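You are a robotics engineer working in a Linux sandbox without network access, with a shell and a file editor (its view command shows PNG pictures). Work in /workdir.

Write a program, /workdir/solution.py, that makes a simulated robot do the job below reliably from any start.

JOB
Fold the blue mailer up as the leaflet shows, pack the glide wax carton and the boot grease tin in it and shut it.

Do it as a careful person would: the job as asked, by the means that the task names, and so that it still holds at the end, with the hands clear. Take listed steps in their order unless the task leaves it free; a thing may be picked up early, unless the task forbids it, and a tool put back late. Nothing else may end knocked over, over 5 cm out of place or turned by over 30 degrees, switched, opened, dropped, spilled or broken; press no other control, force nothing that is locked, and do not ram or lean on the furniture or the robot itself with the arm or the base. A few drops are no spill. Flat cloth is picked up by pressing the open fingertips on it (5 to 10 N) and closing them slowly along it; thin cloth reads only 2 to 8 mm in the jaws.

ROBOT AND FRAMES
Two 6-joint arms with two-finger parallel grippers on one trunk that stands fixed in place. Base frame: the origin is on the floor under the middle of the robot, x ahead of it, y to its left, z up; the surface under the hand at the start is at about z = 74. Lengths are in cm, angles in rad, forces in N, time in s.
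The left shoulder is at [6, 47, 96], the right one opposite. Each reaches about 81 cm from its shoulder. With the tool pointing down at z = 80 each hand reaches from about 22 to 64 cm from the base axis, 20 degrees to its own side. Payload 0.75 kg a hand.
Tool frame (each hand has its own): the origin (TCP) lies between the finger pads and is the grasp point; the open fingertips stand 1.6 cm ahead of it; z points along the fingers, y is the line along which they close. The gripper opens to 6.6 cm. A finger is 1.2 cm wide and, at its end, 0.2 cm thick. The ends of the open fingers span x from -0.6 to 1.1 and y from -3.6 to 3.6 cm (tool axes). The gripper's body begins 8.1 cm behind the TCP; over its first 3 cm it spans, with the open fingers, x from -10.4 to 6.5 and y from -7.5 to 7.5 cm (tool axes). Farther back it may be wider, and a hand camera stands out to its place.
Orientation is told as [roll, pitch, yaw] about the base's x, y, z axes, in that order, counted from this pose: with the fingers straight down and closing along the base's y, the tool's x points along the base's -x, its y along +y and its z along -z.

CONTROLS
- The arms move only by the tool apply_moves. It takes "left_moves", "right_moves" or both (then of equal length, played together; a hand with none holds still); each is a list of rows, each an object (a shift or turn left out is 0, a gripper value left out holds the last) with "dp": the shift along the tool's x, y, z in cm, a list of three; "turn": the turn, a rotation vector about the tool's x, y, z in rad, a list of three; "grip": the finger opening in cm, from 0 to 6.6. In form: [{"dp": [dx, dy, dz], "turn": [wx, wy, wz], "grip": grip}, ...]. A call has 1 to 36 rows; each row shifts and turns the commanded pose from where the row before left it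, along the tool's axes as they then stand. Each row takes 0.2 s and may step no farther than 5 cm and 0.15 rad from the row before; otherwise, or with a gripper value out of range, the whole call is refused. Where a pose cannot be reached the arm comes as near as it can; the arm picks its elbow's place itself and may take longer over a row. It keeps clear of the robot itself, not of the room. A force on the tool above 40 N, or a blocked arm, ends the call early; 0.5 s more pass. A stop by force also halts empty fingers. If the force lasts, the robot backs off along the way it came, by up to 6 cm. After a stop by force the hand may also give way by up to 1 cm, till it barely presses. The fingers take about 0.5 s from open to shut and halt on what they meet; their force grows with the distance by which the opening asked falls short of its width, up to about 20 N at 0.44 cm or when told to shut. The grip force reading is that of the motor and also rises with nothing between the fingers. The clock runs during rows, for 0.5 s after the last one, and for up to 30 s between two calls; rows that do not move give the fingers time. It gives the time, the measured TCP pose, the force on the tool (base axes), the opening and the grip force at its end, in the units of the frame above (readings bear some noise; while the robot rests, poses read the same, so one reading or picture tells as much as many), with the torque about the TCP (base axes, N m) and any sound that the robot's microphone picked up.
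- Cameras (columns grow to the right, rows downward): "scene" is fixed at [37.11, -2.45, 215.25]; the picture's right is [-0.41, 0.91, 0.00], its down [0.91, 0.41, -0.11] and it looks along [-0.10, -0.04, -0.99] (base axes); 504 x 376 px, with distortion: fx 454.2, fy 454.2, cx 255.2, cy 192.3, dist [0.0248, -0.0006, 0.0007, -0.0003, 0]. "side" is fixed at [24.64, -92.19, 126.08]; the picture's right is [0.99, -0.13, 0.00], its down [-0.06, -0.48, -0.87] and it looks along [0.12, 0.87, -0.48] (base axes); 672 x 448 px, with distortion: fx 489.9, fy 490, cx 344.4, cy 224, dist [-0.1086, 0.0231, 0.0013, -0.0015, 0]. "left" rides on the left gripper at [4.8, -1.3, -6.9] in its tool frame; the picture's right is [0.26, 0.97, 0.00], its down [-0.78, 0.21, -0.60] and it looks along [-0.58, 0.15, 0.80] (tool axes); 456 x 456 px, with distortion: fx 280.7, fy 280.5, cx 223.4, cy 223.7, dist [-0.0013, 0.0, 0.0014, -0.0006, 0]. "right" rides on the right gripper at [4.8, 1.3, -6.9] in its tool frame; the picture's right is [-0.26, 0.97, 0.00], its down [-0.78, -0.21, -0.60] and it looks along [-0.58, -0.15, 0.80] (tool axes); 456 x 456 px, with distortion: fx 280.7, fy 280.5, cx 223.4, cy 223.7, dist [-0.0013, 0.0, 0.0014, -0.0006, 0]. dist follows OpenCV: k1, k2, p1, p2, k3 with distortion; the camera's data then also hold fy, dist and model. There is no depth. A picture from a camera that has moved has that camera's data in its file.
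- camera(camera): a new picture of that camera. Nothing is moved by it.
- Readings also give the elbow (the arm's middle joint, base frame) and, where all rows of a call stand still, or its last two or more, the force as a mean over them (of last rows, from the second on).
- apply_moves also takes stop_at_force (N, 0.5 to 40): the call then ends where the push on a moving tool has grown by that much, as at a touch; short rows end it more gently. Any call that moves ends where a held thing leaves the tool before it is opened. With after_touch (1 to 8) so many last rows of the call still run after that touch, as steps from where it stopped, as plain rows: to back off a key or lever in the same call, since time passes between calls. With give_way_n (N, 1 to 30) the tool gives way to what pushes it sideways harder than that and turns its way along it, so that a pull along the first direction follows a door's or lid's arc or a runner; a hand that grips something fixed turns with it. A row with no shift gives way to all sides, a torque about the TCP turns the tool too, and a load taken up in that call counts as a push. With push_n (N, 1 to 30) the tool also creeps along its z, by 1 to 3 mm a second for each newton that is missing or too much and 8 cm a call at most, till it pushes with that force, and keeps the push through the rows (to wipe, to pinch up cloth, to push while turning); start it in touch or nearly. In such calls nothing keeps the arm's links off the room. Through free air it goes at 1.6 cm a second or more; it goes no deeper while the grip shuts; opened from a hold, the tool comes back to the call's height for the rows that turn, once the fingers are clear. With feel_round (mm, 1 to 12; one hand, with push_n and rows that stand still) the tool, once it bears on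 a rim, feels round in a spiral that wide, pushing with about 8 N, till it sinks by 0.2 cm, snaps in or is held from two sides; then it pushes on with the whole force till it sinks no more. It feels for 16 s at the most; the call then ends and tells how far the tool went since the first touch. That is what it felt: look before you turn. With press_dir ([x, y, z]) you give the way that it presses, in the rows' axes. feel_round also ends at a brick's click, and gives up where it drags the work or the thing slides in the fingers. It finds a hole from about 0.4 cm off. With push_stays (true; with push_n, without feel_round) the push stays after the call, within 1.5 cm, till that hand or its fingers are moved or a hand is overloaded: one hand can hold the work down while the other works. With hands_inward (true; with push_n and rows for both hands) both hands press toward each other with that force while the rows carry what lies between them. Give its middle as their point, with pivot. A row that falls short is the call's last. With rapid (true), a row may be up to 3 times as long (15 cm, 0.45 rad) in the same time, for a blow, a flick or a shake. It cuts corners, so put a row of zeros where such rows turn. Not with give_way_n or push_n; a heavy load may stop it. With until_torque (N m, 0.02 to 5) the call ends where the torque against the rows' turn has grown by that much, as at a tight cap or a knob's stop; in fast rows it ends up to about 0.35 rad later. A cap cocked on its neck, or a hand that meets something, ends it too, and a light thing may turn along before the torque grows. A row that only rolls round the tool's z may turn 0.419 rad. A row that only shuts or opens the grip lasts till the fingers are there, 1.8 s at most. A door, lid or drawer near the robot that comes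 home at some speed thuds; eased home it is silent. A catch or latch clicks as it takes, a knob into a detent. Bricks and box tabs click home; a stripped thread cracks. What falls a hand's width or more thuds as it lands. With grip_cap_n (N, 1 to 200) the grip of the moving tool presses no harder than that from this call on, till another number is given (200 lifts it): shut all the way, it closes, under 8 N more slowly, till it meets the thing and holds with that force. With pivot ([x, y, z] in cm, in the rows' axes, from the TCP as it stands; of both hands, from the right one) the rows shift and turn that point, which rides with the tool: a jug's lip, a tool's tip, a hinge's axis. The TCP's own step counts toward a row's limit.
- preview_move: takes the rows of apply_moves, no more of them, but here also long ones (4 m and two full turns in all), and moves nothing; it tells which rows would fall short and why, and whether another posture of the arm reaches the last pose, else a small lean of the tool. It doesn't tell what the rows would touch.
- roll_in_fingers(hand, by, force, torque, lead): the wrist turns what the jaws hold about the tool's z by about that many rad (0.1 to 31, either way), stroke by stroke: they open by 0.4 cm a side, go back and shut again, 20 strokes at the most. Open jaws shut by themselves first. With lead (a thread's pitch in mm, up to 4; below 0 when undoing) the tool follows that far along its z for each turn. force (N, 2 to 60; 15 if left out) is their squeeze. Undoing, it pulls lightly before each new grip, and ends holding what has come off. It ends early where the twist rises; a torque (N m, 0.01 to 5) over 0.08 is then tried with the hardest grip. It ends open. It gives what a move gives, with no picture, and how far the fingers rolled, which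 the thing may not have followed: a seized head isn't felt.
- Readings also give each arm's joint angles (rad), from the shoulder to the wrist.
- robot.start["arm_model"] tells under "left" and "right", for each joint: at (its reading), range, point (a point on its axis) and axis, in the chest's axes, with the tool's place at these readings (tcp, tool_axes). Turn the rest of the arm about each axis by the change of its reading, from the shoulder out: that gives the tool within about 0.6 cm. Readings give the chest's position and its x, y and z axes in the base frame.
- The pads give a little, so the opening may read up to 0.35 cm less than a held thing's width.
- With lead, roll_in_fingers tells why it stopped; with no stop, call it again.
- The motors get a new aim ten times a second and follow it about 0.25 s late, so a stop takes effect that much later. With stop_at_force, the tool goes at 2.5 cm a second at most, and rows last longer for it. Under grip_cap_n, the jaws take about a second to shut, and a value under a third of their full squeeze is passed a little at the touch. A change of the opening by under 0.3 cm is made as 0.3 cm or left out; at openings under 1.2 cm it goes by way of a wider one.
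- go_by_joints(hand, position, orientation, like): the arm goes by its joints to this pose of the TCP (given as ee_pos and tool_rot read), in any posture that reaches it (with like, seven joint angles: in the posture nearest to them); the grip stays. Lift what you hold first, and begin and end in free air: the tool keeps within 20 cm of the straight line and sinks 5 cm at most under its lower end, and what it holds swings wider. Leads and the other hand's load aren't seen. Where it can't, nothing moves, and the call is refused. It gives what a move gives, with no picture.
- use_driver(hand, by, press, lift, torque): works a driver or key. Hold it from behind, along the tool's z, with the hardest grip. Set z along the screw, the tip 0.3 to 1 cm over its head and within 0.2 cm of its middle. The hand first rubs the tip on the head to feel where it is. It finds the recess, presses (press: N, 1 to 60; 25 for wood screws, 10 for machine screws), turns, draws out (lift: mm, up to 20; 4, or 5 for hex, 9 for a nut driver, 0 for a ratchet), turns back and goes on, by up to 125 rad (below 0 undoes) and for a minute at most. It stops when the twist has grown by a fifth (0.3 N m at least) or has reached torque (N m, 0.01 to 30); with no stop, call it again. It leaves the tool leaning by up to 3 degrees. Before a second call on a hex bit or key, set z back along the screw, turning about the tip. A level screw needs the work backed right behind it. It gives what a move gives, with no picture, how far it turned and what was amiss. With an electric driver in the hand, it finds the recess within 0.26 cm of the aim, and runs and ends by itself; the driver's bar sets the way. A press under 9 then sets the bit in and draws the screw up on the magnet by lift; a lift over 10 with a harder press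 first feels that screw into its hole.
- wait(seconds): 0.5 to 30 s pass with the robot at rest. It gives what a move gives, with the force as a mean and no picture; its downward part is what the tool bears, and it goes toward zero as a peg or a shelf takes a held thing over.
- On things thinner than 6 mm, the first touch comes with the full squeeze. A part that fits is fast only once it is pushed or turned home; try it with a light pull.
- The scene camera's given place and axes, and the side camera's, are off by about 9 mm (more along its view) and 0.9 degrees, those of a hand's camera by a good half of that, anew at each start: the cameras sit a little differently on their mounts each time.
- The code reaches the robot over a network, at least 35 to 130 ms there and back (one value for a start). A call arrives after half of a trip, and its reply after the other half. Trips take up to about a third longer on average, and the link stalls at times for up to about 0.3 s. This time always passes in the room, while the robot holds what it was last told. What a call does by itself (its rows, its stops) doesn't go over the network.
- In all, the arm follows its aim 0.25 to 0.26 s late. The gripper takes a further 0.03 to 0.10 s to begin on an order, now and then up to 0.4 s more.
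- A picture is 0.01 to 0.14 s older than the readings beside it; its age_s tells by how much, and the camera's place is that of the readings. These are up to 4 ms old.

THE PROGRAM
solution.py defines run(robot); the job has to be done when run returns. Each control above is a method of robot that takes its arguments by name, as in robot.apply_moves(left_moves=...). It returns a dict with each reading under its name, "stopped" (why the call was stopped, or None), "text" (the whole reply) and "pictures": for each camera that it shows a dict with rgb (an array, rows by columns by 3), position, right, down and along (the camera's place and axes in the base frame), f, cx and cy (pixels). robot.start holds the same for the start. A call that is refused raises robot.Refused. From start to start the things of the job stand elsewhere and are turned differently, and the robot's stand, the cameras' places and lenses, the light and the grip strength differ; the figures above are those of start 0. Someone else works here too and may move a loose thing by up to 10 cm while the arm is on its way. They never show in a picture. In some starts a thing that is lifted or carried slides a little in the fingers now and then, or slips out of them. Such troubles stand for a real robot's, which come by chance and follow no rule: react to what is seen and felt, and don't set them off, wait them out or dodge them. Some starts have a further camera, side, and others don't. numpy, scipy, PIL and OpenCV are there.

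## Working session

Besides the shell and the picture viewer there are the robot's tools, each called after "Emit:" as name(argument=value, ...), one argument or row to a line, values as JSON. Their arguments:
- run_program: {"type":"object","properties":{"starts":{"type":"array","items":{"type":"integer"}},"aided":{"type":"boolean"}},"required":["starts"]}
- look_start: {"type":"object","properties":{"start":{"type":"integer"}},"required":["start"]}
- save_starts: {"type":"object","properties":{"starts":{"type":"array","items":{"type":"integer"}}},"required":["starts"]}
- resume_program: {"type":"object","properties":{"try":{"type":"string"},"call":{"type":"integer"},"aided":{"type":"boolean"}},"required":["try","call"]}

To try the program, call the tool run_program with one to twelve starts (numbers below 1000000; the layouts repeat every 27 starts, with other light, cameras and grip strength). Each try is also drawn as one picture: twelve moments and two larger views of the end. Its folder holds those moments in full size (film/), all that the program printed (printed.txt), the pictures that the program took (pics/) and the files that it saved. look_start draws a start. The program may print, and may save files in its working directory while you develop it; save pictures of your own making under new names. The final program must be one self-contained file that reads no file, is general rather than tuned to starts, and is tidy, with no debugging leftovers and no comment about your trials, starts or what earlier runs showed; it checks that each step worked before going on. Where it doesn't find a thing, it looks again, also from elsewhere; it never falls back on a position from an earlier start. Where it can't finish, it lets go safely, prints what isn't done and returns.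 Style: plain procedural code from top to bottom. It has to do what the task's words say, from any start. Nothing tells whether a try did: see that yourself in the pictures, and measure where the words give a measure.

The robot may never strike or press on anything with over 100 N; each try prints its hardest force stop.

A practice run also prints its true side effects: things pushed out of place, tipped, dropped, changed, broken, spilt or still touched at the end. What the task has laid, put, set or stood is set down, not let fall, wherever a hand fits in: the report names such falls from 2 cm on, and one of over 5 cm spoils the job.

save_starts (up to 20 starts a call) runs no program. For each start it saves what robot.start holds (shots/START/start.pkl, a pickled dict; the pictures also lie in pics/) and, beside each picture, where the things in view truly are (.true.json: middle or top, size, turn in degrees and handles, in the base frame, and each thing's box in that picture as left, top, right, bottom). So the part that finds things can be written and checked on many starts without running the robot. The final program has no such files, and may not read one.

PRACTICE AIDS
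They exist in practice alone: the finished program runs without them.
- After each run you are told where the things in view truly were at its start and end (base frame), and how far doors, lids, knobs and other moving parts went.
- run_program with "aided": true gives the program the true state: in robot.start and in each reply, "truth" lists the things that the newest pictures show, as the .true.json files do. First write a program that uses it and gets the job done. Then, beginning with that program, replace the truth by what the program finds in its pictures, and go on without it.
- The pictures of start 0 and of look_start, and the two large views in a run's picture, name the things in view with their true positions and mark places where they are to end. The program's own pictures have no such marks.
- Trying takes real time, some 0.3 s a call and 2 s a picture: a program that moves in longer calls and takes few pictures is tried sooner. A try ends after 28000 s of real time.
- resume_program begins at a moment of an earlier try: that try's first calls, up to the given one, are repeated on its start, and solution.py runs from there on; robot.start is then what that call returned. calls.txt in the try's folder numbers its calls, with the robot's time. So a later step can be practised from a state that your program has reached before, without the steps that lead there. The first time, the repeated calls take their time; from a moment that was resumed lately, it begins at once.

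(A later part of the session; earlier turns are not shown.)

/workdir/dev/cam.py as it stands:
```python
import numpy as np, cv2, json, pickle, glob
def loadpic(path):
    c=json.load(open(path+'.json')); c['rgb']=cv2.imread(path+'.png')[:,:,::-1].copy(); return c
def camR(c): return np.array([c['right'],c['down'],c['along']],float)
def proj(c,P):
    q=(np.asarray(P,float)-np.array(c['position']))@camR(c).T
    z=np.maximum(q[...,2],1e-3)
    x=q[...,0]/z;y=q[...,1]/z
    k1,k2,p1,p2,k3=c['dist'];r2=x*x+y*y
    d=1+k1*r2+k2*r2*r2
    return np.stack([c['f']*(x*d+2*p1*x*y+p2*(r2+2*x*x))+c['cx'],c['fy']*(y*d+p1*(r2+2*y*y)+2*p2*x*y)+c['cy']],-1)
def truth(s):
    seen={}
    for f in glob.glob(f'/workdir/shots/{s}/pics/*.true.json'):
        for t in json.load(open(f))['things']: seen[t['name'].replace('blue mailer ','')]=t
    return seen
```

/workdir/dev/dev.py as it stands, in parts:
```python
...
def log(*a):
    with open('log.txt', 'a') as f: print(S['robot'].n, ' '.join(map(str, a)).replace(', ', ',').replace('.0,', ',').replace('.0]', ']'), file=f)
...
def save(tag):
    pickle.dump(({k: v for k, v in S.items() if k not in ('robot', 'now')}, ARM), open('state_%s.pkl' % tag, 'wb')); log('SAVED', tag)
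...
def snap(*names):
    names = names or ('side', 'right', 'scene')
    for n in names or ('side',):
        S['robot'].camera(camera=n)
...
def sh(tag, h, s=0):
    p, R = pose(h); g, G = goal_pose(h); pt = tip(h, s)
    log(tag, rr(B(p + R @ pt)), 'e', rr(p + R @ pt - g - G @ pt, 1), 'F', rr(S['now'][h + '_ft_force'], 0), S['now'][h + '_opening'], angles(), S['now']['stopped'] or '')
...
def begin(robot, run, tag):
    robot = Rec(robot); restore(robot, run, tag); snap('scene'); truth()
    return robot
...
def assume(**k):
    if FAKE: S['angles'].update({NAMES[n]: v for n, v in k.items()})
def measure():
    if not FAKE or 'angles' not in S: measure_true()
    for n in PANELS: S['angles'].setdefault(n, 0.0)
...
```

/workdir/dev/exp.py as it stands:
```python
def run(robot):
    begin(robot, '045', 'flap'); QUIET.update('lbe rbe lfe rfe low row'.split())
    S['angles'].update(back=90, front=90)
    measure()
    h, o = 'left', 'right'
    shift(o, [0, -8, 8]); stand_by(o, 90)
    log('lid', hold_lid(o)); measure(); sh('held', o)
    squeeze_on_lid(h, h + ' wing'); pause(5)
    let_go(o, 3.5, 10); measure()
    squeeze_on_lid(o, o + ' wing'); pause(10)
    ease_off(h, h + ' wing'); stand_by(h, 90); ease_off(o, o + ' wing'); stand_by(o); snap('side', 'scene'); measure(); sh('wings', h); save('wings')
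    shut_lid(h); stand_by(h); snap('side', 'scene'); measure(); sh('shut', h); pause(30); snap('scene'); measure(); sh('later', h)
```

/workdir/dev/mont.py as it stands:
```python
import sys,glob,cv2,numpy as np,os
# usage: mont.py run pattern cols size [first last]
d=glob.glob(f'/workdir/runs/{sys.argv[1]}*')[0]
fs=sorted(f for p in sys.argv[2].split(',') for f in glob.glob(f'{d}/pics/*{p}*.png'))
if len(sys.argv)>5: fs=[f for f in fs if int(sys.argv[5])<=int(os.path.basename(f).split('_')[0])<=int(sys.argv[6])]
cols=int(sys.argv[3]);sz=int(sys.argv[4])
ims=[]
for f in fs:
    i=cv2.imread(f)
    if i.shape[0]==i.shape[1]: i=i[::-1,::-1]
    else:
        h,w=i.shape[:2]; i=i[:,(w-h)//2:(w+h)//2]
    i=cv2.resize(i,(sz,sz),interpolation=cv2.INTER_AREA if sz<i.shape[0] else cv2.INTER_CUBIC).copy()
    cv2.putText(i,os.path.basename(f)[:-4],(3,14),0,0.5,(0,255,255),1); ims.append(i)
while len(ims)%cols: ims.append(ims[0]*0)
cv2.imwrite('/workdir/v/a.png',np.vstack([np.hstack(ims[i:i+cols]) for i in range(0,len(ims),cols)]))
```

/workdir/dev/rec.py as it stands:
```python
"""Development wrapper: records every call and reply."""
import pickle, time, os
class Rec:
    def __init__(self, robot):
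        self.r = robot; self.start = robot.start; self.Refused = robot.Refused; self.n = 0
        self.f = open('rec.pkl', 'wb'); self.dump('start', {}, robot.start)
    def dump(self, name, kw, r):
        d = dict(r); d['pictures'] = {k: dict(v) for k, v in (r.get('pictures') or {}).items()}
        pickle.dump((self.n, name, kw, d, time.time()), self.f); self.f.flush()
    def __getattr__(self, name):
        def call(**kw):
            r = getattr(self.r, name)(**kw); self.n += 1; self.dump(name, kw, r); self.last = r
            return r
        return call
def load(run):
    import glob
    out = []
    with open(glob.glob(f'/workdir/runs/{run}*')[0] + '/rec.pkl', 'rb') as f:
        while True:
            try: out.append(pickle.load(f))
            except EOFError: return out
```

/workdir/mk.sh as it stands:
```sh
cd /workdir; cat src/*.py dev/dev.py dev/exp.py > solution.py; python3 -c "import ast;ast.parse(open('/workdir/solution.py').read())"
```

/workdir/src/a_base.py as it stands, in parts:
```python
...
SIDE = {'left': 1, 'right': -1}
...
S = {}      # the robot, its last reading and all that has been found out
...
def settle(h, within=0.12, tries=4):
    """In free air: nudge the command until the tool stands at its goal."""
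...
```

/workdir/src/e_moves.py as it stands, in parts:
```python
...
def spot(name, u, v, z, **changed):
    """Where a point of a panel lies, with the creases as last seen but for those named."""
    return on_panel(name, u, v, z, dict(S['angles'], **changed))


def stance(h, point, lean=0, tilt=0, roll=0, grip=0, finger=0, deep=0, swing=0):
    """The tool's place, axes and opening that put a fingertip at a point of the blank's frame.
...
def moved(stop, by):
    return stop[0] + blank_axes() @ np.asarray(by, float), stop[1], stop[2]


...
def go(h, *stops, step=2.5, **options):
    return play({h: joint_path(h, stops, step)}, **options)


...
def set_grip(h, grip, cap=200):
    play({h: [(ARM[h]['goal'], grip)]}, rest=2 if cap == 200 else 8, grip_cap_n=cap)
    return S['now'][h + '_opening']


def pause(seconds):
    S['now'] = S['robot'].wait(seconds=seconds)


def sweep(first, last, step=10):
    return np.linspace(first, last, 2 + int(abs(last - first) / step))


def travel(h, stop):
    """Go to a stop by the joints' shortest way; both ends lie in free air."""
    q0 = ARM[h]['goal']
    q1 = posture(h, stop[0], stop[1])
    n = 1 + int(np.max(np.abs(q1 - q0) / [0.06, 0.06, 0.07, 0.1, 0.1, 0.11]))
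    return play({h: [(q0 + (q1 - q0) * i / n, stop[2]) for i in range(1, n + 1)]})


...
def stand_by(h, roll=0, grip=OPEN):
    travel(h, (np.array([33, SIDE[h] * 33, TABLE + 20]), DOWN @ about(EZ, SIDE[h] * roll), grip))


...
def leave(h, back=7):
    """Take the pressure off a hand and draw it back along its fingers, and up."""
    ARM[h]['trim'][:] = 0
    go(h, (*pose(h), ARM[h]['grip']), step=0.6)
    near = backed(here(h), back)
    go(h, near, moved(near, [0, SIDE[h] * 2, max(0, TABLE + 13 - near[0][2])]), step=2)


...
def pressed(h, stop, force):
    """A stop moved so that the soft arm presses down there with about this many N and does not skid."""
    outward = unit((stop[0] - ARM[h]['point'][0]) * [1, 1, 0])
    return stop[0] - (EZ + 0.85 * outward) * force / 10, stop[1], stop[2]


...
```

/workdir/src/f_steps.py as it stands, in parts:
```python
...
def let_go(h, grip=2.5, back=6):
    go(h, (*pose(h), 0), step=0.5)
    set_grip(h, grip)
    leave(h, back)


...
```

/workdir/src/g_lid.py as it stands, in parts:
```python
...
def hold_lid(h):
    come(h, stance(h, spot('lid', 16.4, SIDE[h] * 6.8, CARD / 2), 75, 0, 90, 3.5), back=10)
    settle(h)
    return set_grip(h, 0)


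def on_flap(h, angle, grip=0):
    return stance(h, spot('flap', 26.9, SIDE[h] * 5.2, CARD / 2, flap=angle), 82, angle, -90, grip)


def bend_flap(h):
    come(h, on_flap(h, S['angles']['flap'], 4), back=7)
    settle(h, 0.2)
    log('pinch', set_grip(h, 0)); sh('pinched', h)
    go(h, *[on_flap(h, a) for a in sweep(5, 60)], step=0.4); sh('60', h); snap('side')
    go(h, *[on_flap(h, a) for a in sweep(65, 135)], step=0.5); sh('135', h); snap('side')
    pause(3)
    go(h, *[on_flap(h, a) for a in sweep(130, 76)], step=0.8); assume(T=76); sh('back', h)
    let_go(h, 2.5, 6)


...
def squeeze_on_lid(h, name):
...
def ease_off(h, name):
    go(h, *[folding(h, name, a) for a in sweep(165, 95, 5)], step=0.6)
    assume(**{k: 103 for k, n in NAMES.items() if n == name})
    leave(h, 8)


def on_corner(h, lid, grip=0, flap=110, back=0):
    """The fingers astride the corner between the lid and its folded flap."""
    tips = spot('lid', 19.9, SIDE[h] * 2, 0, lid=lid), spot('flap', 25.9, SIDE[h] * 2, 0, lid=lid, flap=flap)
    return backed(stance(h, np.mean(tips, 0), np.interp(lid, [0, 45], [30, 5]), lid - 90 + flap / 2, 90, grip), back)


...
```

View /workdir/v/a.png

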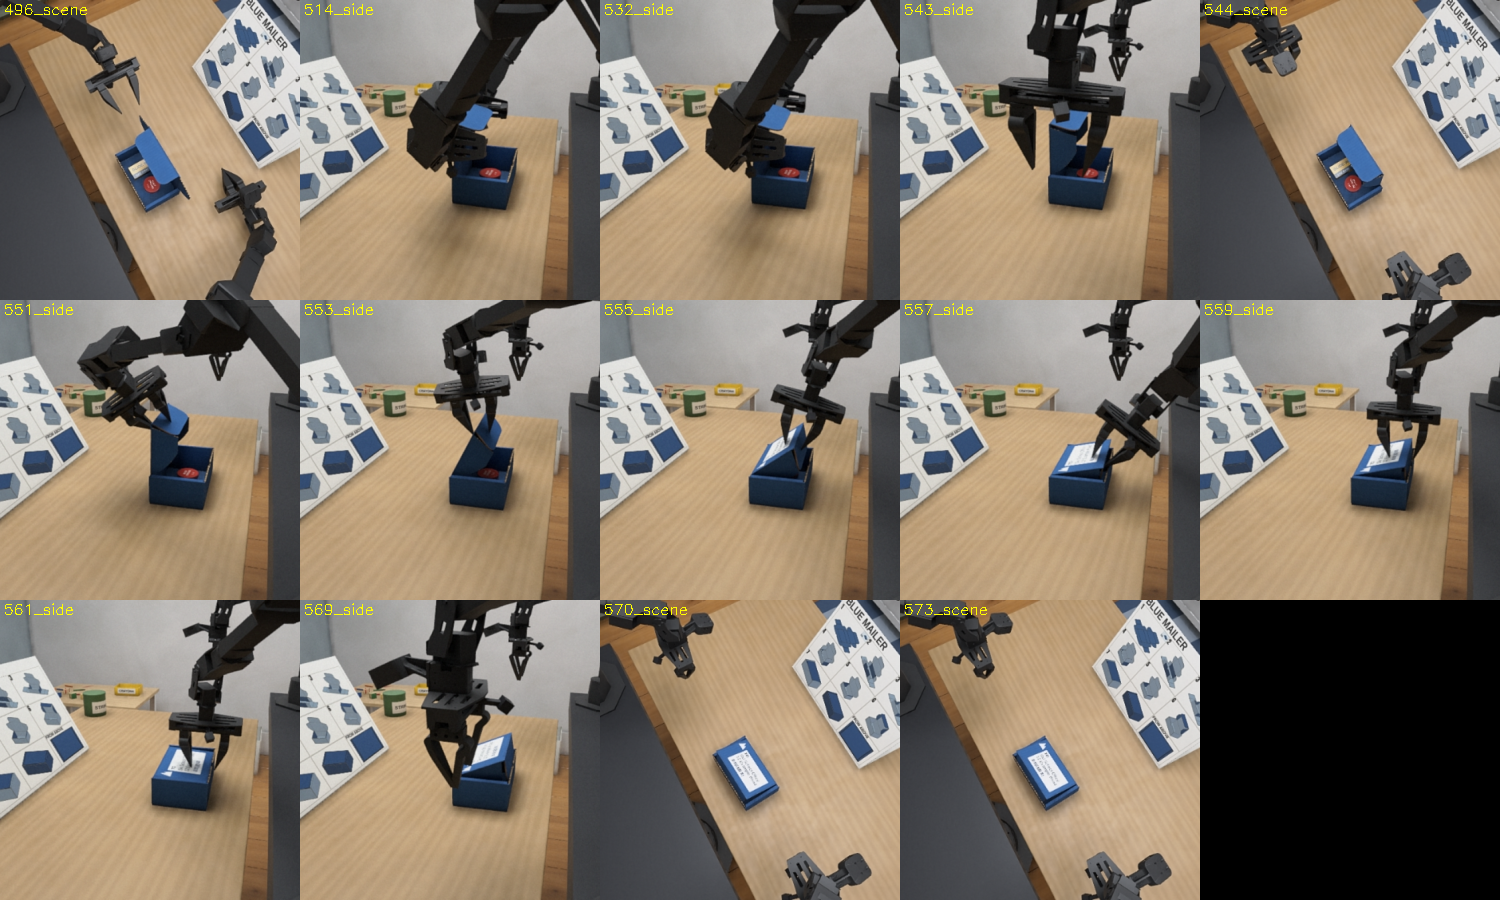

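```bash
cd /workdir && python3 - <<'E'
s=open('src/g_lid.py').read()
s=s.replace("""    go(h, *[on_flap(h, a) for a in sweep(65, 135)], step=0.5); sh('135', h); snap('side')
    pause(3)
    go(h, *[on_flap(h, a) for a in sweep(130, 76)], step=0.8); assume(T=76); sh('back', h)""","""    go(h, *[on_flap(h, a) for a in sweep(65, 112)], step=0.5); sh('112', h); snap('side')
    go(h, *[on_flap(h, a) for a in sweep(105, 58)], step=0.8); assume(T=58); sh('back', h)""")
i=s.index("def on_corner(")
s=s[:i]+'''def on_corner(h, lid, grip=0, flap=112):
    """The fingers astride the corner between the lid and its folded flap."""
    tips = spot('lid', 19.5, SIDE[h] * 2, 0, lid=lid), spot('flap', 26.3, SIDE[h] * 2, 0, lid=lid, flap=flap)
    return stance(h, np.mean(tips, 0), np.interp(lid, [0, 45], [30, 5]), lid - 90 + flap / 2, 90, grip)


def shut_lid(h):
    first, flap = S['angles']['lid'], S['angles']['flap']

    def on_flap_back(a, off=0.0):
        return stance(h, spot('flap', 26.3, SIDE[h] * 2, -off, flap=a), 30, first - 34, 90, np.interp(a, [60, 110], [5.4, 4.4]), -1)
    travel(h, moved(on_flap_back(flap, 3), [0, SIDE[h] * 16, 0]))
    go(h, on_flap_back(flap, 3), on_flap_back(flap, 1), step=1.2)
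    settle(h, 0.2)
    go(h, *[on_flap_back(a) for a in sweep(flap, 108, 5)], step=0.4); sh('flap', h); snap('side')
    log('corner', set_grip(h, 0, 16)); sh('corner', h); snap('side')
    for lo, hi in ((first, 50), (55, 70)):
        go(h, *[pressed(h, on_corner(h, a), 5) for a in sweep(lo, hi, 4)], step=0.6); sh('lid%d' % hi, h); snap('side')
    assume(L=70)

    def on_lid(a, tilt, grip):
        return stance(h, spot('lid', 19.7, SIDE[h] * 2, 0, lid=a), 5, tilt, 90, grip, 1)
    width = S['now'][h + '_opening']
    go(h, pressed(h, on_lid(72, 36, width + 0.5), 5), pressed(h, on_lid(75, 20, 4.6), 5), step=0.4, grip_cap_n=200); sh('rolled', h); snap('side')
    go(h, *[pressed(h, on_lid(a, 1.3 * (90 - a), 4.6), 5) for a in sweep(77, 90, 4)], step=0.3); sh('90', h); snap('side')
    go(h, pressed(h, on_lid(90, 0, 4.6), 12), step=0.3); sh('press', h)
    pause(30)
    leave(h)
'''
open('src/g_lid.py','w').write(s)
open('dev/exp.py','w').write('''def run(robot):
    begin(robot, '044', 'packed'); QUIET.update('lbe rbe lfe rfe low row liw riw lwt rwt'.split())
    S['angles'].update(back=90, front=90)
    measure()
    h, o = 'left', 'right'
    stand_by(o, 90); stand_by(h, -90)
    log('lid', hold_lid(o)); measure(); sh('held', o)
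    bend_flap(h); snap('scene'); measure(); sh('bent', h); save('bent')
    squeeze_on_lid(h, h + ' wing'); pause(5)
    let_go(o, 3.5, 10); measure()
    squeeze_on_lid(o, o + ' wing'); pause(10)
    ease_off(h, h + ' wing'); stand_by(h, 90); ease_off(o, o + ' wing'); stand_by(o); snap('side', 'scene'); measure(); sh('wings', h); save('wings')
    shut_lid(h); stand_by(h); snap('side', 'scene'); measure(); sh('shut', h); pause(30); snap('scene'); measure(); sh('later', h)
''')
E
./mk.sh; python3 dev/fake.py 044 53 | tail -12
```

```text
22 SAVED bent
25   near lrail/left wing=-0.8 lcam/left wing=0.5
27   near lrail/left wing=-0.8 lcam/left wing=0.5
37   near rrail/right wing=-0.6 rcam/right wing=0.6
39   near rrail/right wing=-0.6 rcam/right wing=0.6
52 SAVED wings
58   near lrail/flap=-0.1
60   near lrail/flap=0.0

dry run ok
```

Emit:
resume_program(
  try="044_start13",
  call=389,
  aided=true,
)

```text
start 13: the program ran to its end; ended at 1040 s after 99 calls; force stops 0; side effects: none; picture: runs/047_start13/film.png
truly, at the start (base frame, cm): blue mailer middle [36.8, 0.3, 74.1], turned -91.0 degrees; glide wax carton middle [48.6, 25.7, 74.9], turned -35.0 degrees; blue mailer inside top [37.2, 0.2, 74.3], turned -91.0 degrees; boot grease tin middle [44.0, -35.3, 74.9], turned -97.0 degrees; blue mailer right wall top middle [36.5, -15.7, 74.1], turned to 0.0 degrees (shut 90.0, open 0.0); blue mailer right outer wall middle [36.6, -12.2, 74.1], turned to -0.0 degrees (shut 90.0, open 0.0); blue mailer right inner wall middle [36.5, -19.2, 74.1], turned to 0.0 degrees (shut 90.0, open 0.0); blue mailer right back ear middle [45.3, -11.4, 74.1], turned to 0.0 degrees (shut 90.0, open 0.0); blue mailer right front ear middle [27.9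, -11.1, 74.1], turned to -0.0 degrees (shut 90.0, open 0.0); blue mailer left outer wall middle [37.0, 12.7, 74.1], turned to -0.0 degrees (shut 90.0, open 0.0); blue mailer left front ear middle [28.3, 11.9, 74.1], turned to -0.0 degrees (shut 90.0, open 0.0); blue mailer right lid wing middle [54.1, -10.6, 74.1], turned to 0.0 degrees (shut 90.0, open 0.0); blue mailer left wall top middle [37.1, 16.2, 74.1], turned to 0.0 degrees (shut 90.0, open 0.0); blue mailer back wall middle [45.6, 0.1, 74.1], turned to -0.0 degrees (shut 90.0, open 0.0); blue mailer left inner wall middle [37.2, 19.7, 74.1], turned to 0.0 degrees (shut 90.0, open 0.0); blue mailer front wall middle [28.0, 0.4, 74.1], turned to 0.0 degrees (shut 90.0, open 0.0)
truly, at the end (base frame, cm): blue mailer middle [38.0, 1.2, 74.1], turned -89.0 degrees; blue mailer left wall top middle [37.8, 10.3, 80.5], turned to 80.4 degrees (shut 90.0, open 0.0); blue mailer right wall top middle [38.2, -7.8, 80.5], turned to 80.1 degrees (shut 90.0, open 0.0); blue mailer left outer wall middle [37.8, 10.6, 77.3], turned to 89.6 degrees (shut 90.0, open 0.0); blue mailer left inner wall middle [37.8, 9.9, 77.5], turned to 98.9 degrees (shut 90.0, open 0.0); blue mailer right outer wall middle [38.2, -8.1, 77.3], turned to 89.6 degrees (shut 90.0, open 0.0); blue mailer right inner wall middle [38.2, -7.4, 77.5], turned to 99.1 degrees (shut 90.0, open 0.0); blue mailer lid middle [38.1, 1.2, 80.2], turned to 91.5 degrees (shut 90.0, open 0.0); blue mailer front wall middle [32.3, 1.1, 77.3], turned to 89.4 degrees (shut 90.0, open 0.0); blue mailer tuck flap middle [32.6, 1.1, 77.2], turned to 88.1 degrees (shut 90.0, open 0.0); blue mailer back wall middle [43.6, 1.4, 77.3], turned to 91.0 degrees (shut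 90.0, open 0.0)
truly, parts that move: blue mailer right wall top turns from 90 (shut) to 0 (open) degrees: 0 at the start, 0 to 80.1 on the way, 80.1 at the end; blue mailer right outer wall turns from 90 (shut) to 0 (open) degrees: -0 at the start, -0 to 89.6 on the way, 89.6 at the end; blue mailer right inner wall turns from 90 (shut) to 0 (open) degrees: 0 at the start, 0 to 99.1 on the way, 99.1 at the end; blue mailer right back ear turns from 90 (shut) to 0 (open) degrees: 0 at the start, 0 to 89.5 on the way, 89.5 at the end; blue mailer right front ear turns from 90 (shut) to 0 (open) degrees: -0 at the start, -0 to -0 on the way, -0 at the end; blue mailer left outer wall turns from 90 (shut) to 0 (open) degrees: -0 at the start, -0 to 89.6 on the way, 89.6 at the end; blue mailer left front ear turns from 90 (shut) to 0 (open) degrees: -0 at the start, -0 to -0 on the way, -0 at the end; blue mailer right lid wing turns from 90 (shut) to 0 (open) degrees: 0 at the start, 0 to 172 on the way, 103.2 at the end
```

```bash
cd /workdir; grep -v near runs/047*/log.txt; python3 dev/mont.py 047 side 5 300
```

```text
13 lid 0.17
14 held [5.79,-6.57,11.37] e [0.2,0.1,0.4] F [-6,-4,5] 0.17 M[34.9,0.9],1 B=90 F=89 llw=1 
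15   note None ['heard: click,click']
20 pinch 0.17
20 pinched [5.68,5.34,21.2] e [0,0.1,-0.2] F [-3,2,3] 0.17 M[34.9,0.9],2 B=90 F=89 L=1 llw=1 
21 60 [2.54,5.27,19.52] e [0.3,0.1,0.1] F [2,-2,4] 0.2 M[35.3,0.9],2 B=90 F=89 L=3 T=55 llw=1 
23 112 [2.44,5.14,16.17] e [0.4,-0.1,0.3] F [-6,6,7] 0.2 M[35.4,0.8],2 B=90 F=89 L=2 T=109 llw=1 
25 back [2.82,5.26,19.62] e [0.5,0.1,0.1] F [-0,0,-3] 0.17 M[35.3,0.9],2 B=91 F=89 L=1 T=56 llw=1 
31 bent [2.04,13.01,20.62] e [0.1,-0.2,0.5] F [7,-4,-7] 2.48 M[35.4,0.8],1 B=91 F=89 T=56 llw=1 
31 SAVED bent
40 flat [5.38,4.06,12.55] e [0.2,-0.1,0.1] F [-7,5,4] 1.4 M[35.5,0.8],1 B=90 F=89 T=56 llw=167 
41 squeezed [5.52,4.09,12.49] e [0.3,-0,0.1] F [-7,5,5] 0.75 M[35.4,0.8],1 B=90 F=89 T=56 llw=172 
55 flat [5.65,-4.11,12.45] e [0.3,0,0] F [-7,-5,4] 1.35 M[35.8,0.6],4 B=90 F=90 T=56 llw=172 rlw=166 
56 squeezed [5.79,-4.15,12.51] e [0.5,-0,0.1] F [-5,-5,3] 0.78 M[35.7,0.6],3 B=90 F=90 T=56 llw=172 rlw=172 
69 wings [-0.57,32.61,19.48] e [0.6,-0.2,1.1] F [3,-1,-2] 6.58 M[36.1,1],3 B=90 F=90 T=56 llw=103 rlw=104 
69 SAVED wings
76 flap [4.21,1.74,15.71] e [-0,-0.2,0.4] F [1,-1,7] 4.58 M[36.1,0.9],3 B=90 F=90 L=4 T=103 llw=103 rlw=104 
78 corner 3.5
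78 corner [4.09,1.69,15.5] e [-0.1,-0.3,0.2] F [1,0,6] 3.5 M[36.1,0.9],3 B=90 F=90 L=4 T=115 llw=103 rlw=103 
80 lid50 [-2.55,1.78,10.9] e [-0.3,-0.6,0.5] F [4,-12,2] 2.55 M[36.3,1],3 B=91 F=90 L=56 T=115 llw=103 rlw=103 
83 lid70 [-3.37,1.94,8] e [-0.1,-0.4,0.5] F [2,-8,-6] 0.0 M[38,1.2],1 B=91 F=90 L=84 T=95 llw=103 rlw=103 
85 rolled [-4.02,1.98,8.08] e [0.2,-0.4,0.8] F [-2,5,-2] 4.6 M[38,1.2],1 B=91 F=90 L=84 T=95 llw=103 rlw=103 
87 90 [-4.55,1.68,7.09] e [0.1,-0.7,1] F [-6,11,2] 4.6 M[38,1.2],1 B=91 F=90 L=87 T=92 llw=103 rlw=103 
89 press [-4.88,2.35,6.47] e [0,-0.5,1.1] F [7,-12,-1] 4.6 M[38,1.2],1 B=91 F=89 L=91 T=88 llw=103 rlw=103 
96 shut [-4.45,32.12,19] e [0,-0.2,0.6] F [7,-4,-1] 6.6 M[38,1.2],1 B=91 F=89 L=92 T=88 llw=103? rlw=103? 
99 later [-4.6,32.32,19.04] e [-0.1,0,0.7] F [1,-1,-1] 6.6 M[38,1.2],1 B=91 F=89 L=92 T=88 llw=103? rlw=103? 
```

View /workdir/v/a.png

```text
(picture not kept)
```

```bash
cd /workdir && cat dev/lay.py && python3 dev/lay.py | cut -c1-220; cat dev/rect.py | head -40; ls shots/0 shots/0/pics
```

```text
import pickle,json,glob,numpy as np,cv2
ims=[]
for k in range(27):
    st=pickle.load(open(f'/workdir/shots/{k}/start.pkl','rb')); p=st['pictures']['scene']
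    T={}
    for f in glob.glob(f'/workdir/shots/{k}/pics/*.true.json'):
        j=json.load(open(f)); j=j if isinstance(j,list) else j['things']
        for t in j: T[t['name']]=t
    m=T['blue mailer']; a=np.radians(m['yaw']+90); a=(a+np.pi/2)%np.pi-np.pi/2
    def rel(n):
        if n not in T: return None
        d=np.array(T[n]['centre'][:2])-m['centre'][:2]; return [round(d[0]*np.cos(a)+d[1]*np.sin(a)),round(-d[0]*np.sin(a)+d[1]*np.cos(a))]
    print(k,m['centre'][:2],round(np.degrees(a)),'carton',T.get('glide wax carton',{}).get('centre',[0,0])[:2],rel('glide wax carton'),'tin',T.get('boot grease tin',{}).get('centre',[0,0])[:2],rel('boot grease tin'),'side' in st['pictures'])
    X,Y=np.meshgrid(np.arange(80,0,-0.4),np.arange(58,-58,-0.4),indexing='ij')
    c=(np.stack([X,Y,X*0+74],-1)-p['position'])@np.array([p['right'],p['down'],p['along']]).T
    x,y=c[...,0]/c[...,2],c[...,1]/c[...,2]; r=x*x+y*y; d=1+p['dist'][0]*r+p['dist'][1]*r*r
    im=cv2.remap(p['rgb'][...,::-1].copy(),(x*d*p['f']+p['cx']).astype('f'),(y*d*p['f']+p['cy']).astype('f'),1)
    for gx in (16.5,36,56): cv2.line(im,(0,int((80-gx)/.4)),(8,int((80-gx)/.4)),(0,255,255),1)
    cv2.putText(im,str(k),(12,14),0,0.5,(0,255,255),1); ims.append(im)
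ims+= [ims[0]*0]*3
cv2.imwrite('/workdir/v/a.png',np.vstack([np.hstack(ims[i:i+6]) for i in range(0,30,6)]))
0 [32.4, -14.9] 5 carton [29.8, 22.1] [1, 37] tin [33.0, -44.3] [-2, -29] True
1 [28.4, 2.2] 10 carton [54.6, 26.4] [30, 19] tin [40.0, -29.0] [6, -33] True
2 [34.1, 10.9] 38 carton [34.7, 43.2] [20, 25] tin [52.0, -23.3] [-7, -38] True
3 [28.6, -3.8] -8 carton [33.1, 29.9] [0, 34] tin [48.2, -31.7] [23, -25] True
4 [28.8, -8.7] 24 carton [42.4, 24.0] [26, 24] tin [39.6, -47.5] [-6, -40] True
5 [34.7, -2.7] 3 carton [32.6, 30.7] [0, 33] tin [45.3, -34.6] [9, -32] True
6 [28.4, -14.1] 30 carton [57.3, 23.0] [44, 18] tin [37.0, -44.0] [-8, -30] True
7 [28.9, -1.3] -17 carton [33.5, 30.8] [-5, 32] tin [42.6, -38.5] [24, -32] True
8 [33.9, -4.4] -18 carton [35.9, 27.5] [-8, 31] tin [43.9, -29.7] [17, -21] True
9 [23.1, -10.3] -9 carton [34.5, 23.0] [6, 35] tin [34.9, -40.9] [16, -28] True
10 [34.5, -5.7] -39 carton [37.7, 24.1] [-16, 25] tin [42.3, -40.3] [28, -22] True
11 [27.5, -2.4] -27 carton [32.0, 27.8] [-10, 29] tin [42.1, -40.5] [30, -27] True
12 [30.7, -8.0] -27 carton [30.5, 21.4] [-14, 26] tin [46.2, -36.8] [27, -19] True
13 [36.8, 0.3] -1 carton [48.6, 25.7] [11, 26] tin [44.0, -35.3] [8, -35] True
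14 [34.6, 7.0] -26 carton [40.1, 37.9] [-9, 30] tin [48.3, -30.7] [29, -28] True
15 [23.9, -11.8] 3 carton [37.9, 14.7] [15, 26] tin [36.0, -32.2] [11, -21] True
16 [34.5, -8.1] -24 carton [31.6, 20.6] [-14, 25] tin [30.5, -40.8] [10, -31] True
17 [32.4, -7.9] 4 carton [40.5, 38.9] [11, 46] tin [29.6, -38.1] [-5, -30] True
18 [30.6, 2.2] -39 carton [27.4, 43.1] [-28, 30] tin [49.5, -26.9] [33, -11] True
19 [32.5, 4.2] -30 carton [40.9, 38.0] [-10, 33] tin [29.7, -31.4] [15, -32] True
20 [31.9, -2.7] -23 carton [40.5, 44.0] [-10, 46] tin [35.4, -28.5] [13, -22] True
21 [27.2, -6.3] 6 carton [32.6, 25.2] [9, 31] tin [44.9, -51.9] [13, -47] True
22 [34.1, -3.1] 13 carton [36.3, 30.1] [10, 32] tin [28.5, -32.1] [-12, -27] True
23 [28.0, -7.3] -6 carton [36.5, 24.9] [5, 33] tin [31.6, -35.9] [7, -28] True
24 [23.2, 1.2] -2 carton [41.8, 29.1] [18, 29] tin [46.5, -15.4] [24, -16] True
25 [22.3, -3.2] 4 carton [33.2, 25.3] [13, 28] tin [31.9, -40.8] [7, -38] True
26 [34.9, -2.9] -2 carton [53.9, 16.7] [18, 20] tin [40.4, -35.0] [7, -32] True
import sys; sys.path.insert(0,'/workdir/dev')
from cam import *
res=0.04
U,V=np.meshgrid(np.arange(31,-14,-res),np.arange(25,-25,-res),indexing='ij')
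def frame(s):
    T=truth(s); m=T['blue mailer']; c=np.array(m['centre']); a=np.radians(m['yaw']+90)
    return c,a
def rect(c,cen,a,z=74.28):
    P=np.stack([cen[0]+U*np.cos(a)-V*np.sin(a),cen[1]+U*np.sin(a)+V*np.cos(a),U*0+z],-1)
    uv=proj(c,P).astype(np.float32)
    return cv2.remap(c['rgb'][:,:,::-1],uv[...,0],uv[...,1],cv2.INTER_CUBIC)
if __name__=='__main__':
    acc=[]
    for s in range(27):
        for n in ('scene','side'):
            c=loadpic(f'shots/{s}/pics/000_{n}'); im=rect(c,*frame(s)).astype(np.float32)
            b=(im[...,0]-im[...,2])/(im.sum(-1)+30)
            m=(b>0.08).astype(np.float32); valid=(np.abs(b)>0.08)|(im.sum(-1)>330)
            acc.append((im,m,valid,np.clip(b*5,-0.6,0.6)*(im.sum(-1)>0)))
    small=lambda a: cv2.GaussianBlur(cv2.resize(a,None,fx=0.25,fy=0.25,interpolation=cv2.INTER_AREA),(0,0),1.5)
    ref=np.median([small(a[3]) for a in acc],0)
    out=[]
    for im,m,valid,b in acc:
        W=np.eye(3,dtype=np.float32)
        try: cc,W=cv2.findTransformECC(ref,small(b),W,cv2.MOTION_HOMOGRAPHY,(3,60,1e-5),(small(valid.astype(np.float32))>0.7).astype(np.uint8),3)
        except Exception: continue
        if cc<0.95: continue
        Sx=np.array([[.25,0,-.375],[0,.25,-.375],[0,0,1]]); W=np.linalg.inv(Sx)@W@Sx
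        out.append(cv2.warpPerspective(im,W,im.shape[1::-1],flags=cv2.WARP_INVERSE_MAP|cv2.INTER_LINEAR).astype(np.uint8))
    print(len(out))
    med=np.median(out,0).astype(np.uint8)
    cv2.imwrite('v/blank_avg.png',med)
    for u in range(-12,31,2):
        y=int((31-u)/res); cv2.line(med,(0,y),(1250,y),(0,0,0) if u%10 else (0,0,255),1); cv2.putText(med,str(u),(2,y-2),0,0.5,(0,0,0),1)
    for v in range(-24,25,2):
        x=int((25-v)/res); cv2.line(med,(x,0),(x,1250),(0,0,0) if v%10 else (0,0,255),1); cv2.putText(med,str(v),(x+2,12),0,0.5,(0,0,0),1)
    cv2.imwrite('v/a.png',med)
shots/0:
pics
start.pkl

shots/0/pics:
000_left.json
000_left.png
000_left.true.json
000_right.json
000_right.png
000_right.true.json
000_scene.json
000_scene.png
000_scene.true.json
000_side.json
000_side.png
000_side.true.json
```

View /workdir/v/a.png

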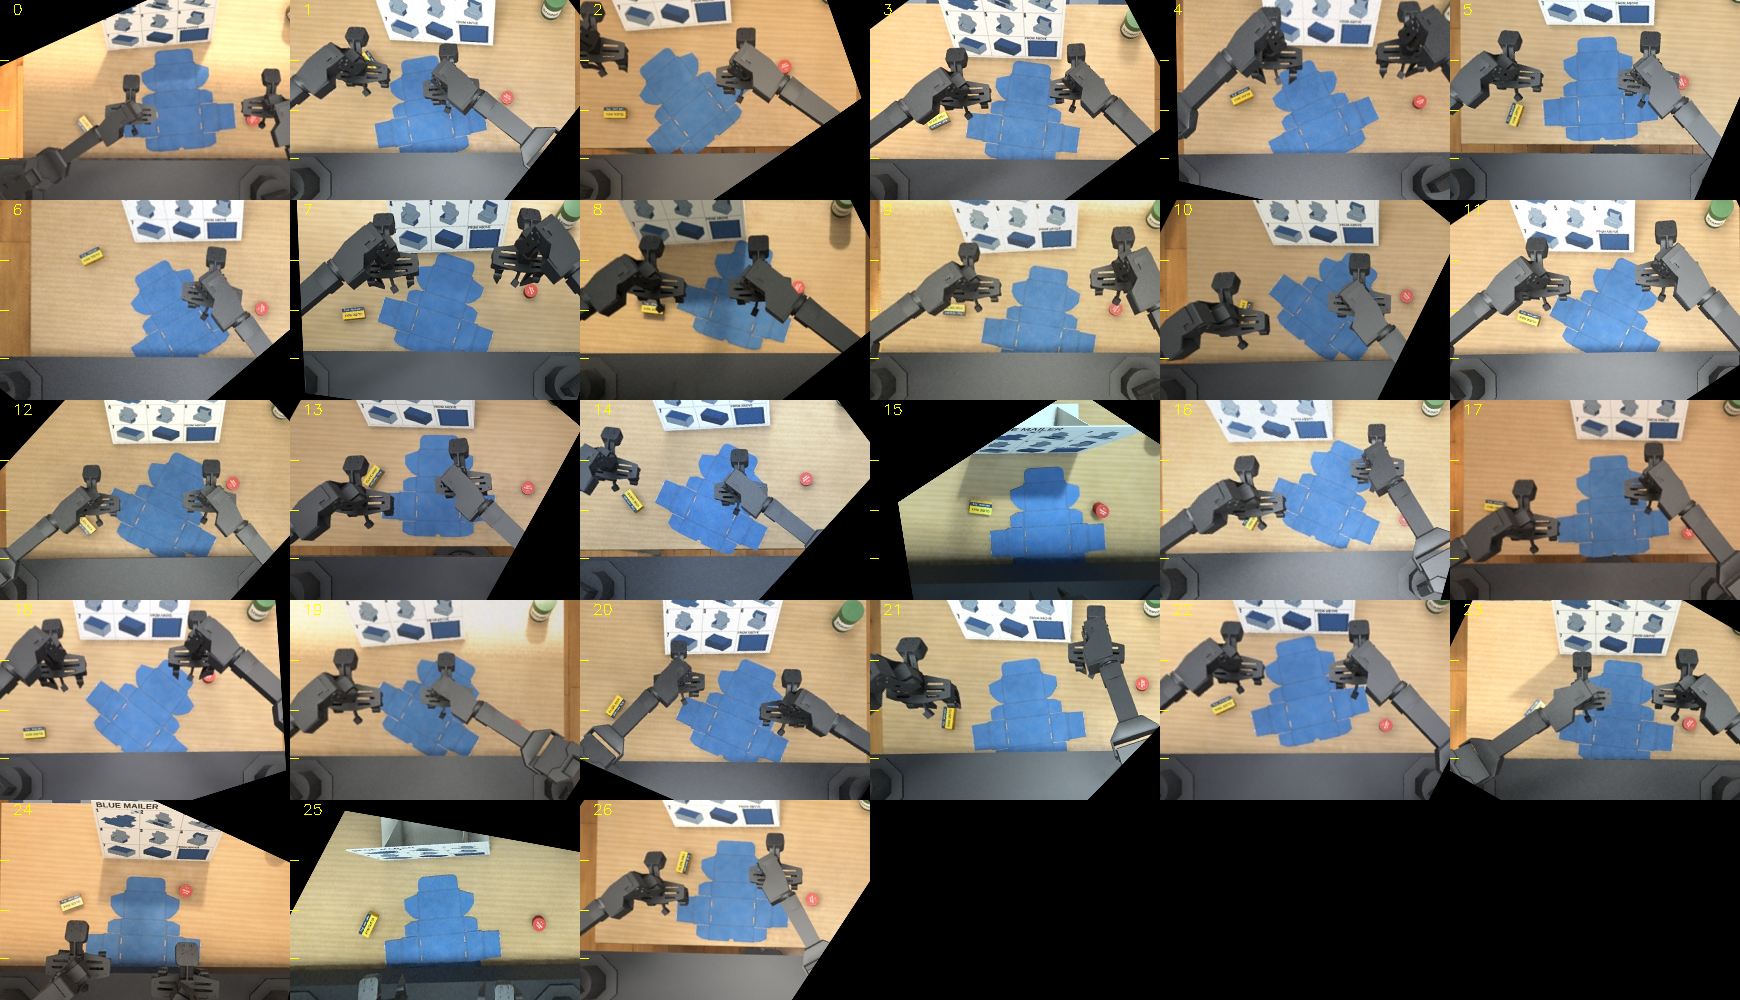

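```bash
cd /workdir && python3 - <<'E'
import pickle,json,glob,numpy as np
for k in range(27):
    st=pickle.load(open(f'/workdir/shots/{k}/start.pkl','rb')); p=st['pictures']['scene']
    T={}
    for f in glob.glob(f'/workdir/shots/{k}/pics/*.true.json'):
        j=json.load(open(f)); j=j if isinstance(j,list) else j['things']
        for t in j: T[t['name']]=t
    o={n:t['centre'] for n,t in T.items() if not n.startswith('blue mailer') and n not in('glide wax carton','boot grease tin')}
    print(k,np.round(p['position']).tolist(),p['rgb'].shape[:2],round(p['f']),'L',np.round(st['left_ee_pos']).tolist(),'R',np.round(st['right_ee_pos']).tolist(),o,T.get('glide wax carton',{}).get('size'),T.get('boot grease tin',{}).get('size'))
E
```

```text
0 [37.0, -2.0, 215.0] (376, 504) 454 L [35.0, 2.0, 103.0] R [37.0, -38.0, 103.0] {} [8.5, 4.2, 1.8] [5.2, 5.2, 1.9]
1 [17.0, -21.0, 170.0] (376, 504) 338 L [39.0, 14.0, 97.0] R [33.0, -11.0, 99.0] {} [8.5, 4.2, 1.8] [5.2, 5.2, 1.9]
2 [11.0, -6.0, 173.0] (376, 504) 385 L [42.0, 31.0, 99.0] R [34.0, -7.0, 100.0] {} [8.5, 4.2, 1.8] [5.2, 5.2, 1.9]
3 [15.0, -12.0, 177.0] (376, 504) 413 L [34.0, 10.0, 101.0] R [36.0, -21.0, 98.0] {} [8.5, 4.2, 1.8] [5.2, 5.2, 1.9]
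4 [1.0, -6.0, 173.0] (376, 504) 403 L [35.0, 5.0, 104.0] R [37.0, -29.0, 102.0] {} [8.5, 4.2, 1.8] [5.2, 5.2, 1.9]
5 [21.0, -20.0, 177.0] (376, 504) 342 L [39.0, 15.0, 98.0] R [36.0, -21.0, 104.0] {} [8.5, 4.2, 1.8] [5.2, 5.2, 1.9]
6 [17.0, -30.0, 184.0] (376, 504) 405 L [39.0, 62.0, 104.0] R [33.0, -26.0, 105.0] {} [8.5, 4.2, 1.8] [5.2, 5.2, 1.9]
7 [4.0, -2.0, 175.0] (376, 504) 441 L [34.0, 10.0, 104.0] R [35.0, -22.0, 104.0] {} [8.5, 4.2, 1.8] [5.2, 5.2, 1.9]
8 [14.0, -14.0, 170.0] (376, 504) 359 L [33.0, 12.0, 101.0] R [32.0, -15.0, 104.0] {} [8.5, 4.2, 1.8] [5.2, 5.2, 1.9]
9 [18.0, -16.0, 175.0] (376, 504) 276 L [35.0, 5.0, 98.0] R [35.0, -33.0, 105.0] {} [8.5, 4.2, 1.8] [5.2, 5.2, 1.9]
10 [22.0, -32.0, 172.0] (376, 504) 405 L [29.0, 4.0, 105.0] R [33.0, -26.0, 104.0] {} [8.5, 4.2, 1.8] [5.2, 5.2, 1.9]
11 [16.0, -13.0, 178.0] (376, 504) 373 L [34.0, 10.0, 103.0] R [35.0, -22.0, 107.0] {} [8.5, 4.2, 1.8] [5.2, 5.2, 1.9]
12 [24.0, -12.0, 211.0] (376, 504) 508 L [34.0, 10.0, 100.0] R [35.0, -23.0, 104.0] {} [8.5, 4.2, 1.8] [5.2, 5.2, 1.9]
13 [26.0, -22.0, 173.0] (376, 504) 405 L [33.0, 11.0, 102.0] R [39.0, -14.0, 98.0] {} [8.5, 4.2, 1.8] [5.2, 5.2, 1.9]
14 [10.0, -24.0, 206.0] (376, 504) 508 L [41.0, 28.0, 100.0] R [34.0, -10.0, 103.0] {} [8.5, 4.2, 1.8] [5.2, 5.2, 1.9]
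15 [82.0, 25.0, 143.0] (376, 504) 395 L [35.0, 4.0, 103.0] R [42.0, -36.0, 100.0] {} [8.5, 4.2, 1.8] [5.2, 5.2, 1.9]
16 [16.0, -29.0, 177.0] (376, 504) 296 L [29.0, 2.0, 105.0] R [40.0, -30.0, 97.0] {} [8.5, 4.2, 1.8] [5.2, 5.2, 1.9]
17 [18.0, -15.0, 183.0] (376, 504) 306 L [27.0, 10.0, 107.0] R [36.0, -21.0, 105.0] {} [8.5, 4.2, 1.8] [5.2, 5.2, 1.9]
18 [1.0, 2.0, 177.0] (376, 504) 388 L [35.0, 22.0, 101.0] R [39.0, -14.0, 98.0] {} [8.5, 4.2, 1.8] [5.2, 5.2, 1.9]
19 [16.0, -11.0, 180.0] (376, 504) 291 L [31.0, 17.0, 107.0] R [34.0, -7.0, 97.0] {} [8.5, 4.2, 1.8] [5.2, 5.2, 1.9]
20 [-0.0, 19.0, 210.0] (376, 504) 508 L [37.0, 19.0, 102.0] R [27.0, -11.0, 107.0] {} [8.5, 4.2, 1.8] [5.2, 5.2, 1.9]
21 [8.0, -38.0, 176.0] (376, 504) 393 L [28.0, 6.0, 107.0] R [40.0, -35.0, 99.0] {} [8.5, 4.2, 1.8] [5.2, 5.2, 1.9]
22 [16.0, -14.0, 177.0] (376, 504) 269 L [39.0, 14.0, 97.0] R [37.0, -19.0, 102.0] {} [8.5, 4.2, 1.8] [5.2, 5.2, 1.9]
23 [23.0, -1.0, 175.0] (376, 504) 362 L [35.0, 4.0, 100.0] R [36.0, -22.0, 101.0] {} [8.5, 4.2, 1.8] [5.2, 5.2, 1.9]
24 [52.0, 1.0, 173.0] (376, 504) 349 L [31.0, 17.0, 104.0] R [27.0, -9.0, 107.0] {} [8.5, 4.2, 1.8] [5.2, 5.2, 1.9]
25 [107.0, -22.0, 180.0] (376, 504) 508 L [34.0, 8.0, 101.0] R [34.0, -24.0, 102.0] {} [8.5, 4.2, 1.8] [5.2, 5.2, 1.9]
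26 [16.0, -42.0, 203.0] (376, 504) 508 L [35.0, 7.0, 102.0] R [40.0, -26.0, 103.0] {} [8.5, 4.2, 1.8] [5.2, 5.2, 1.9]
```

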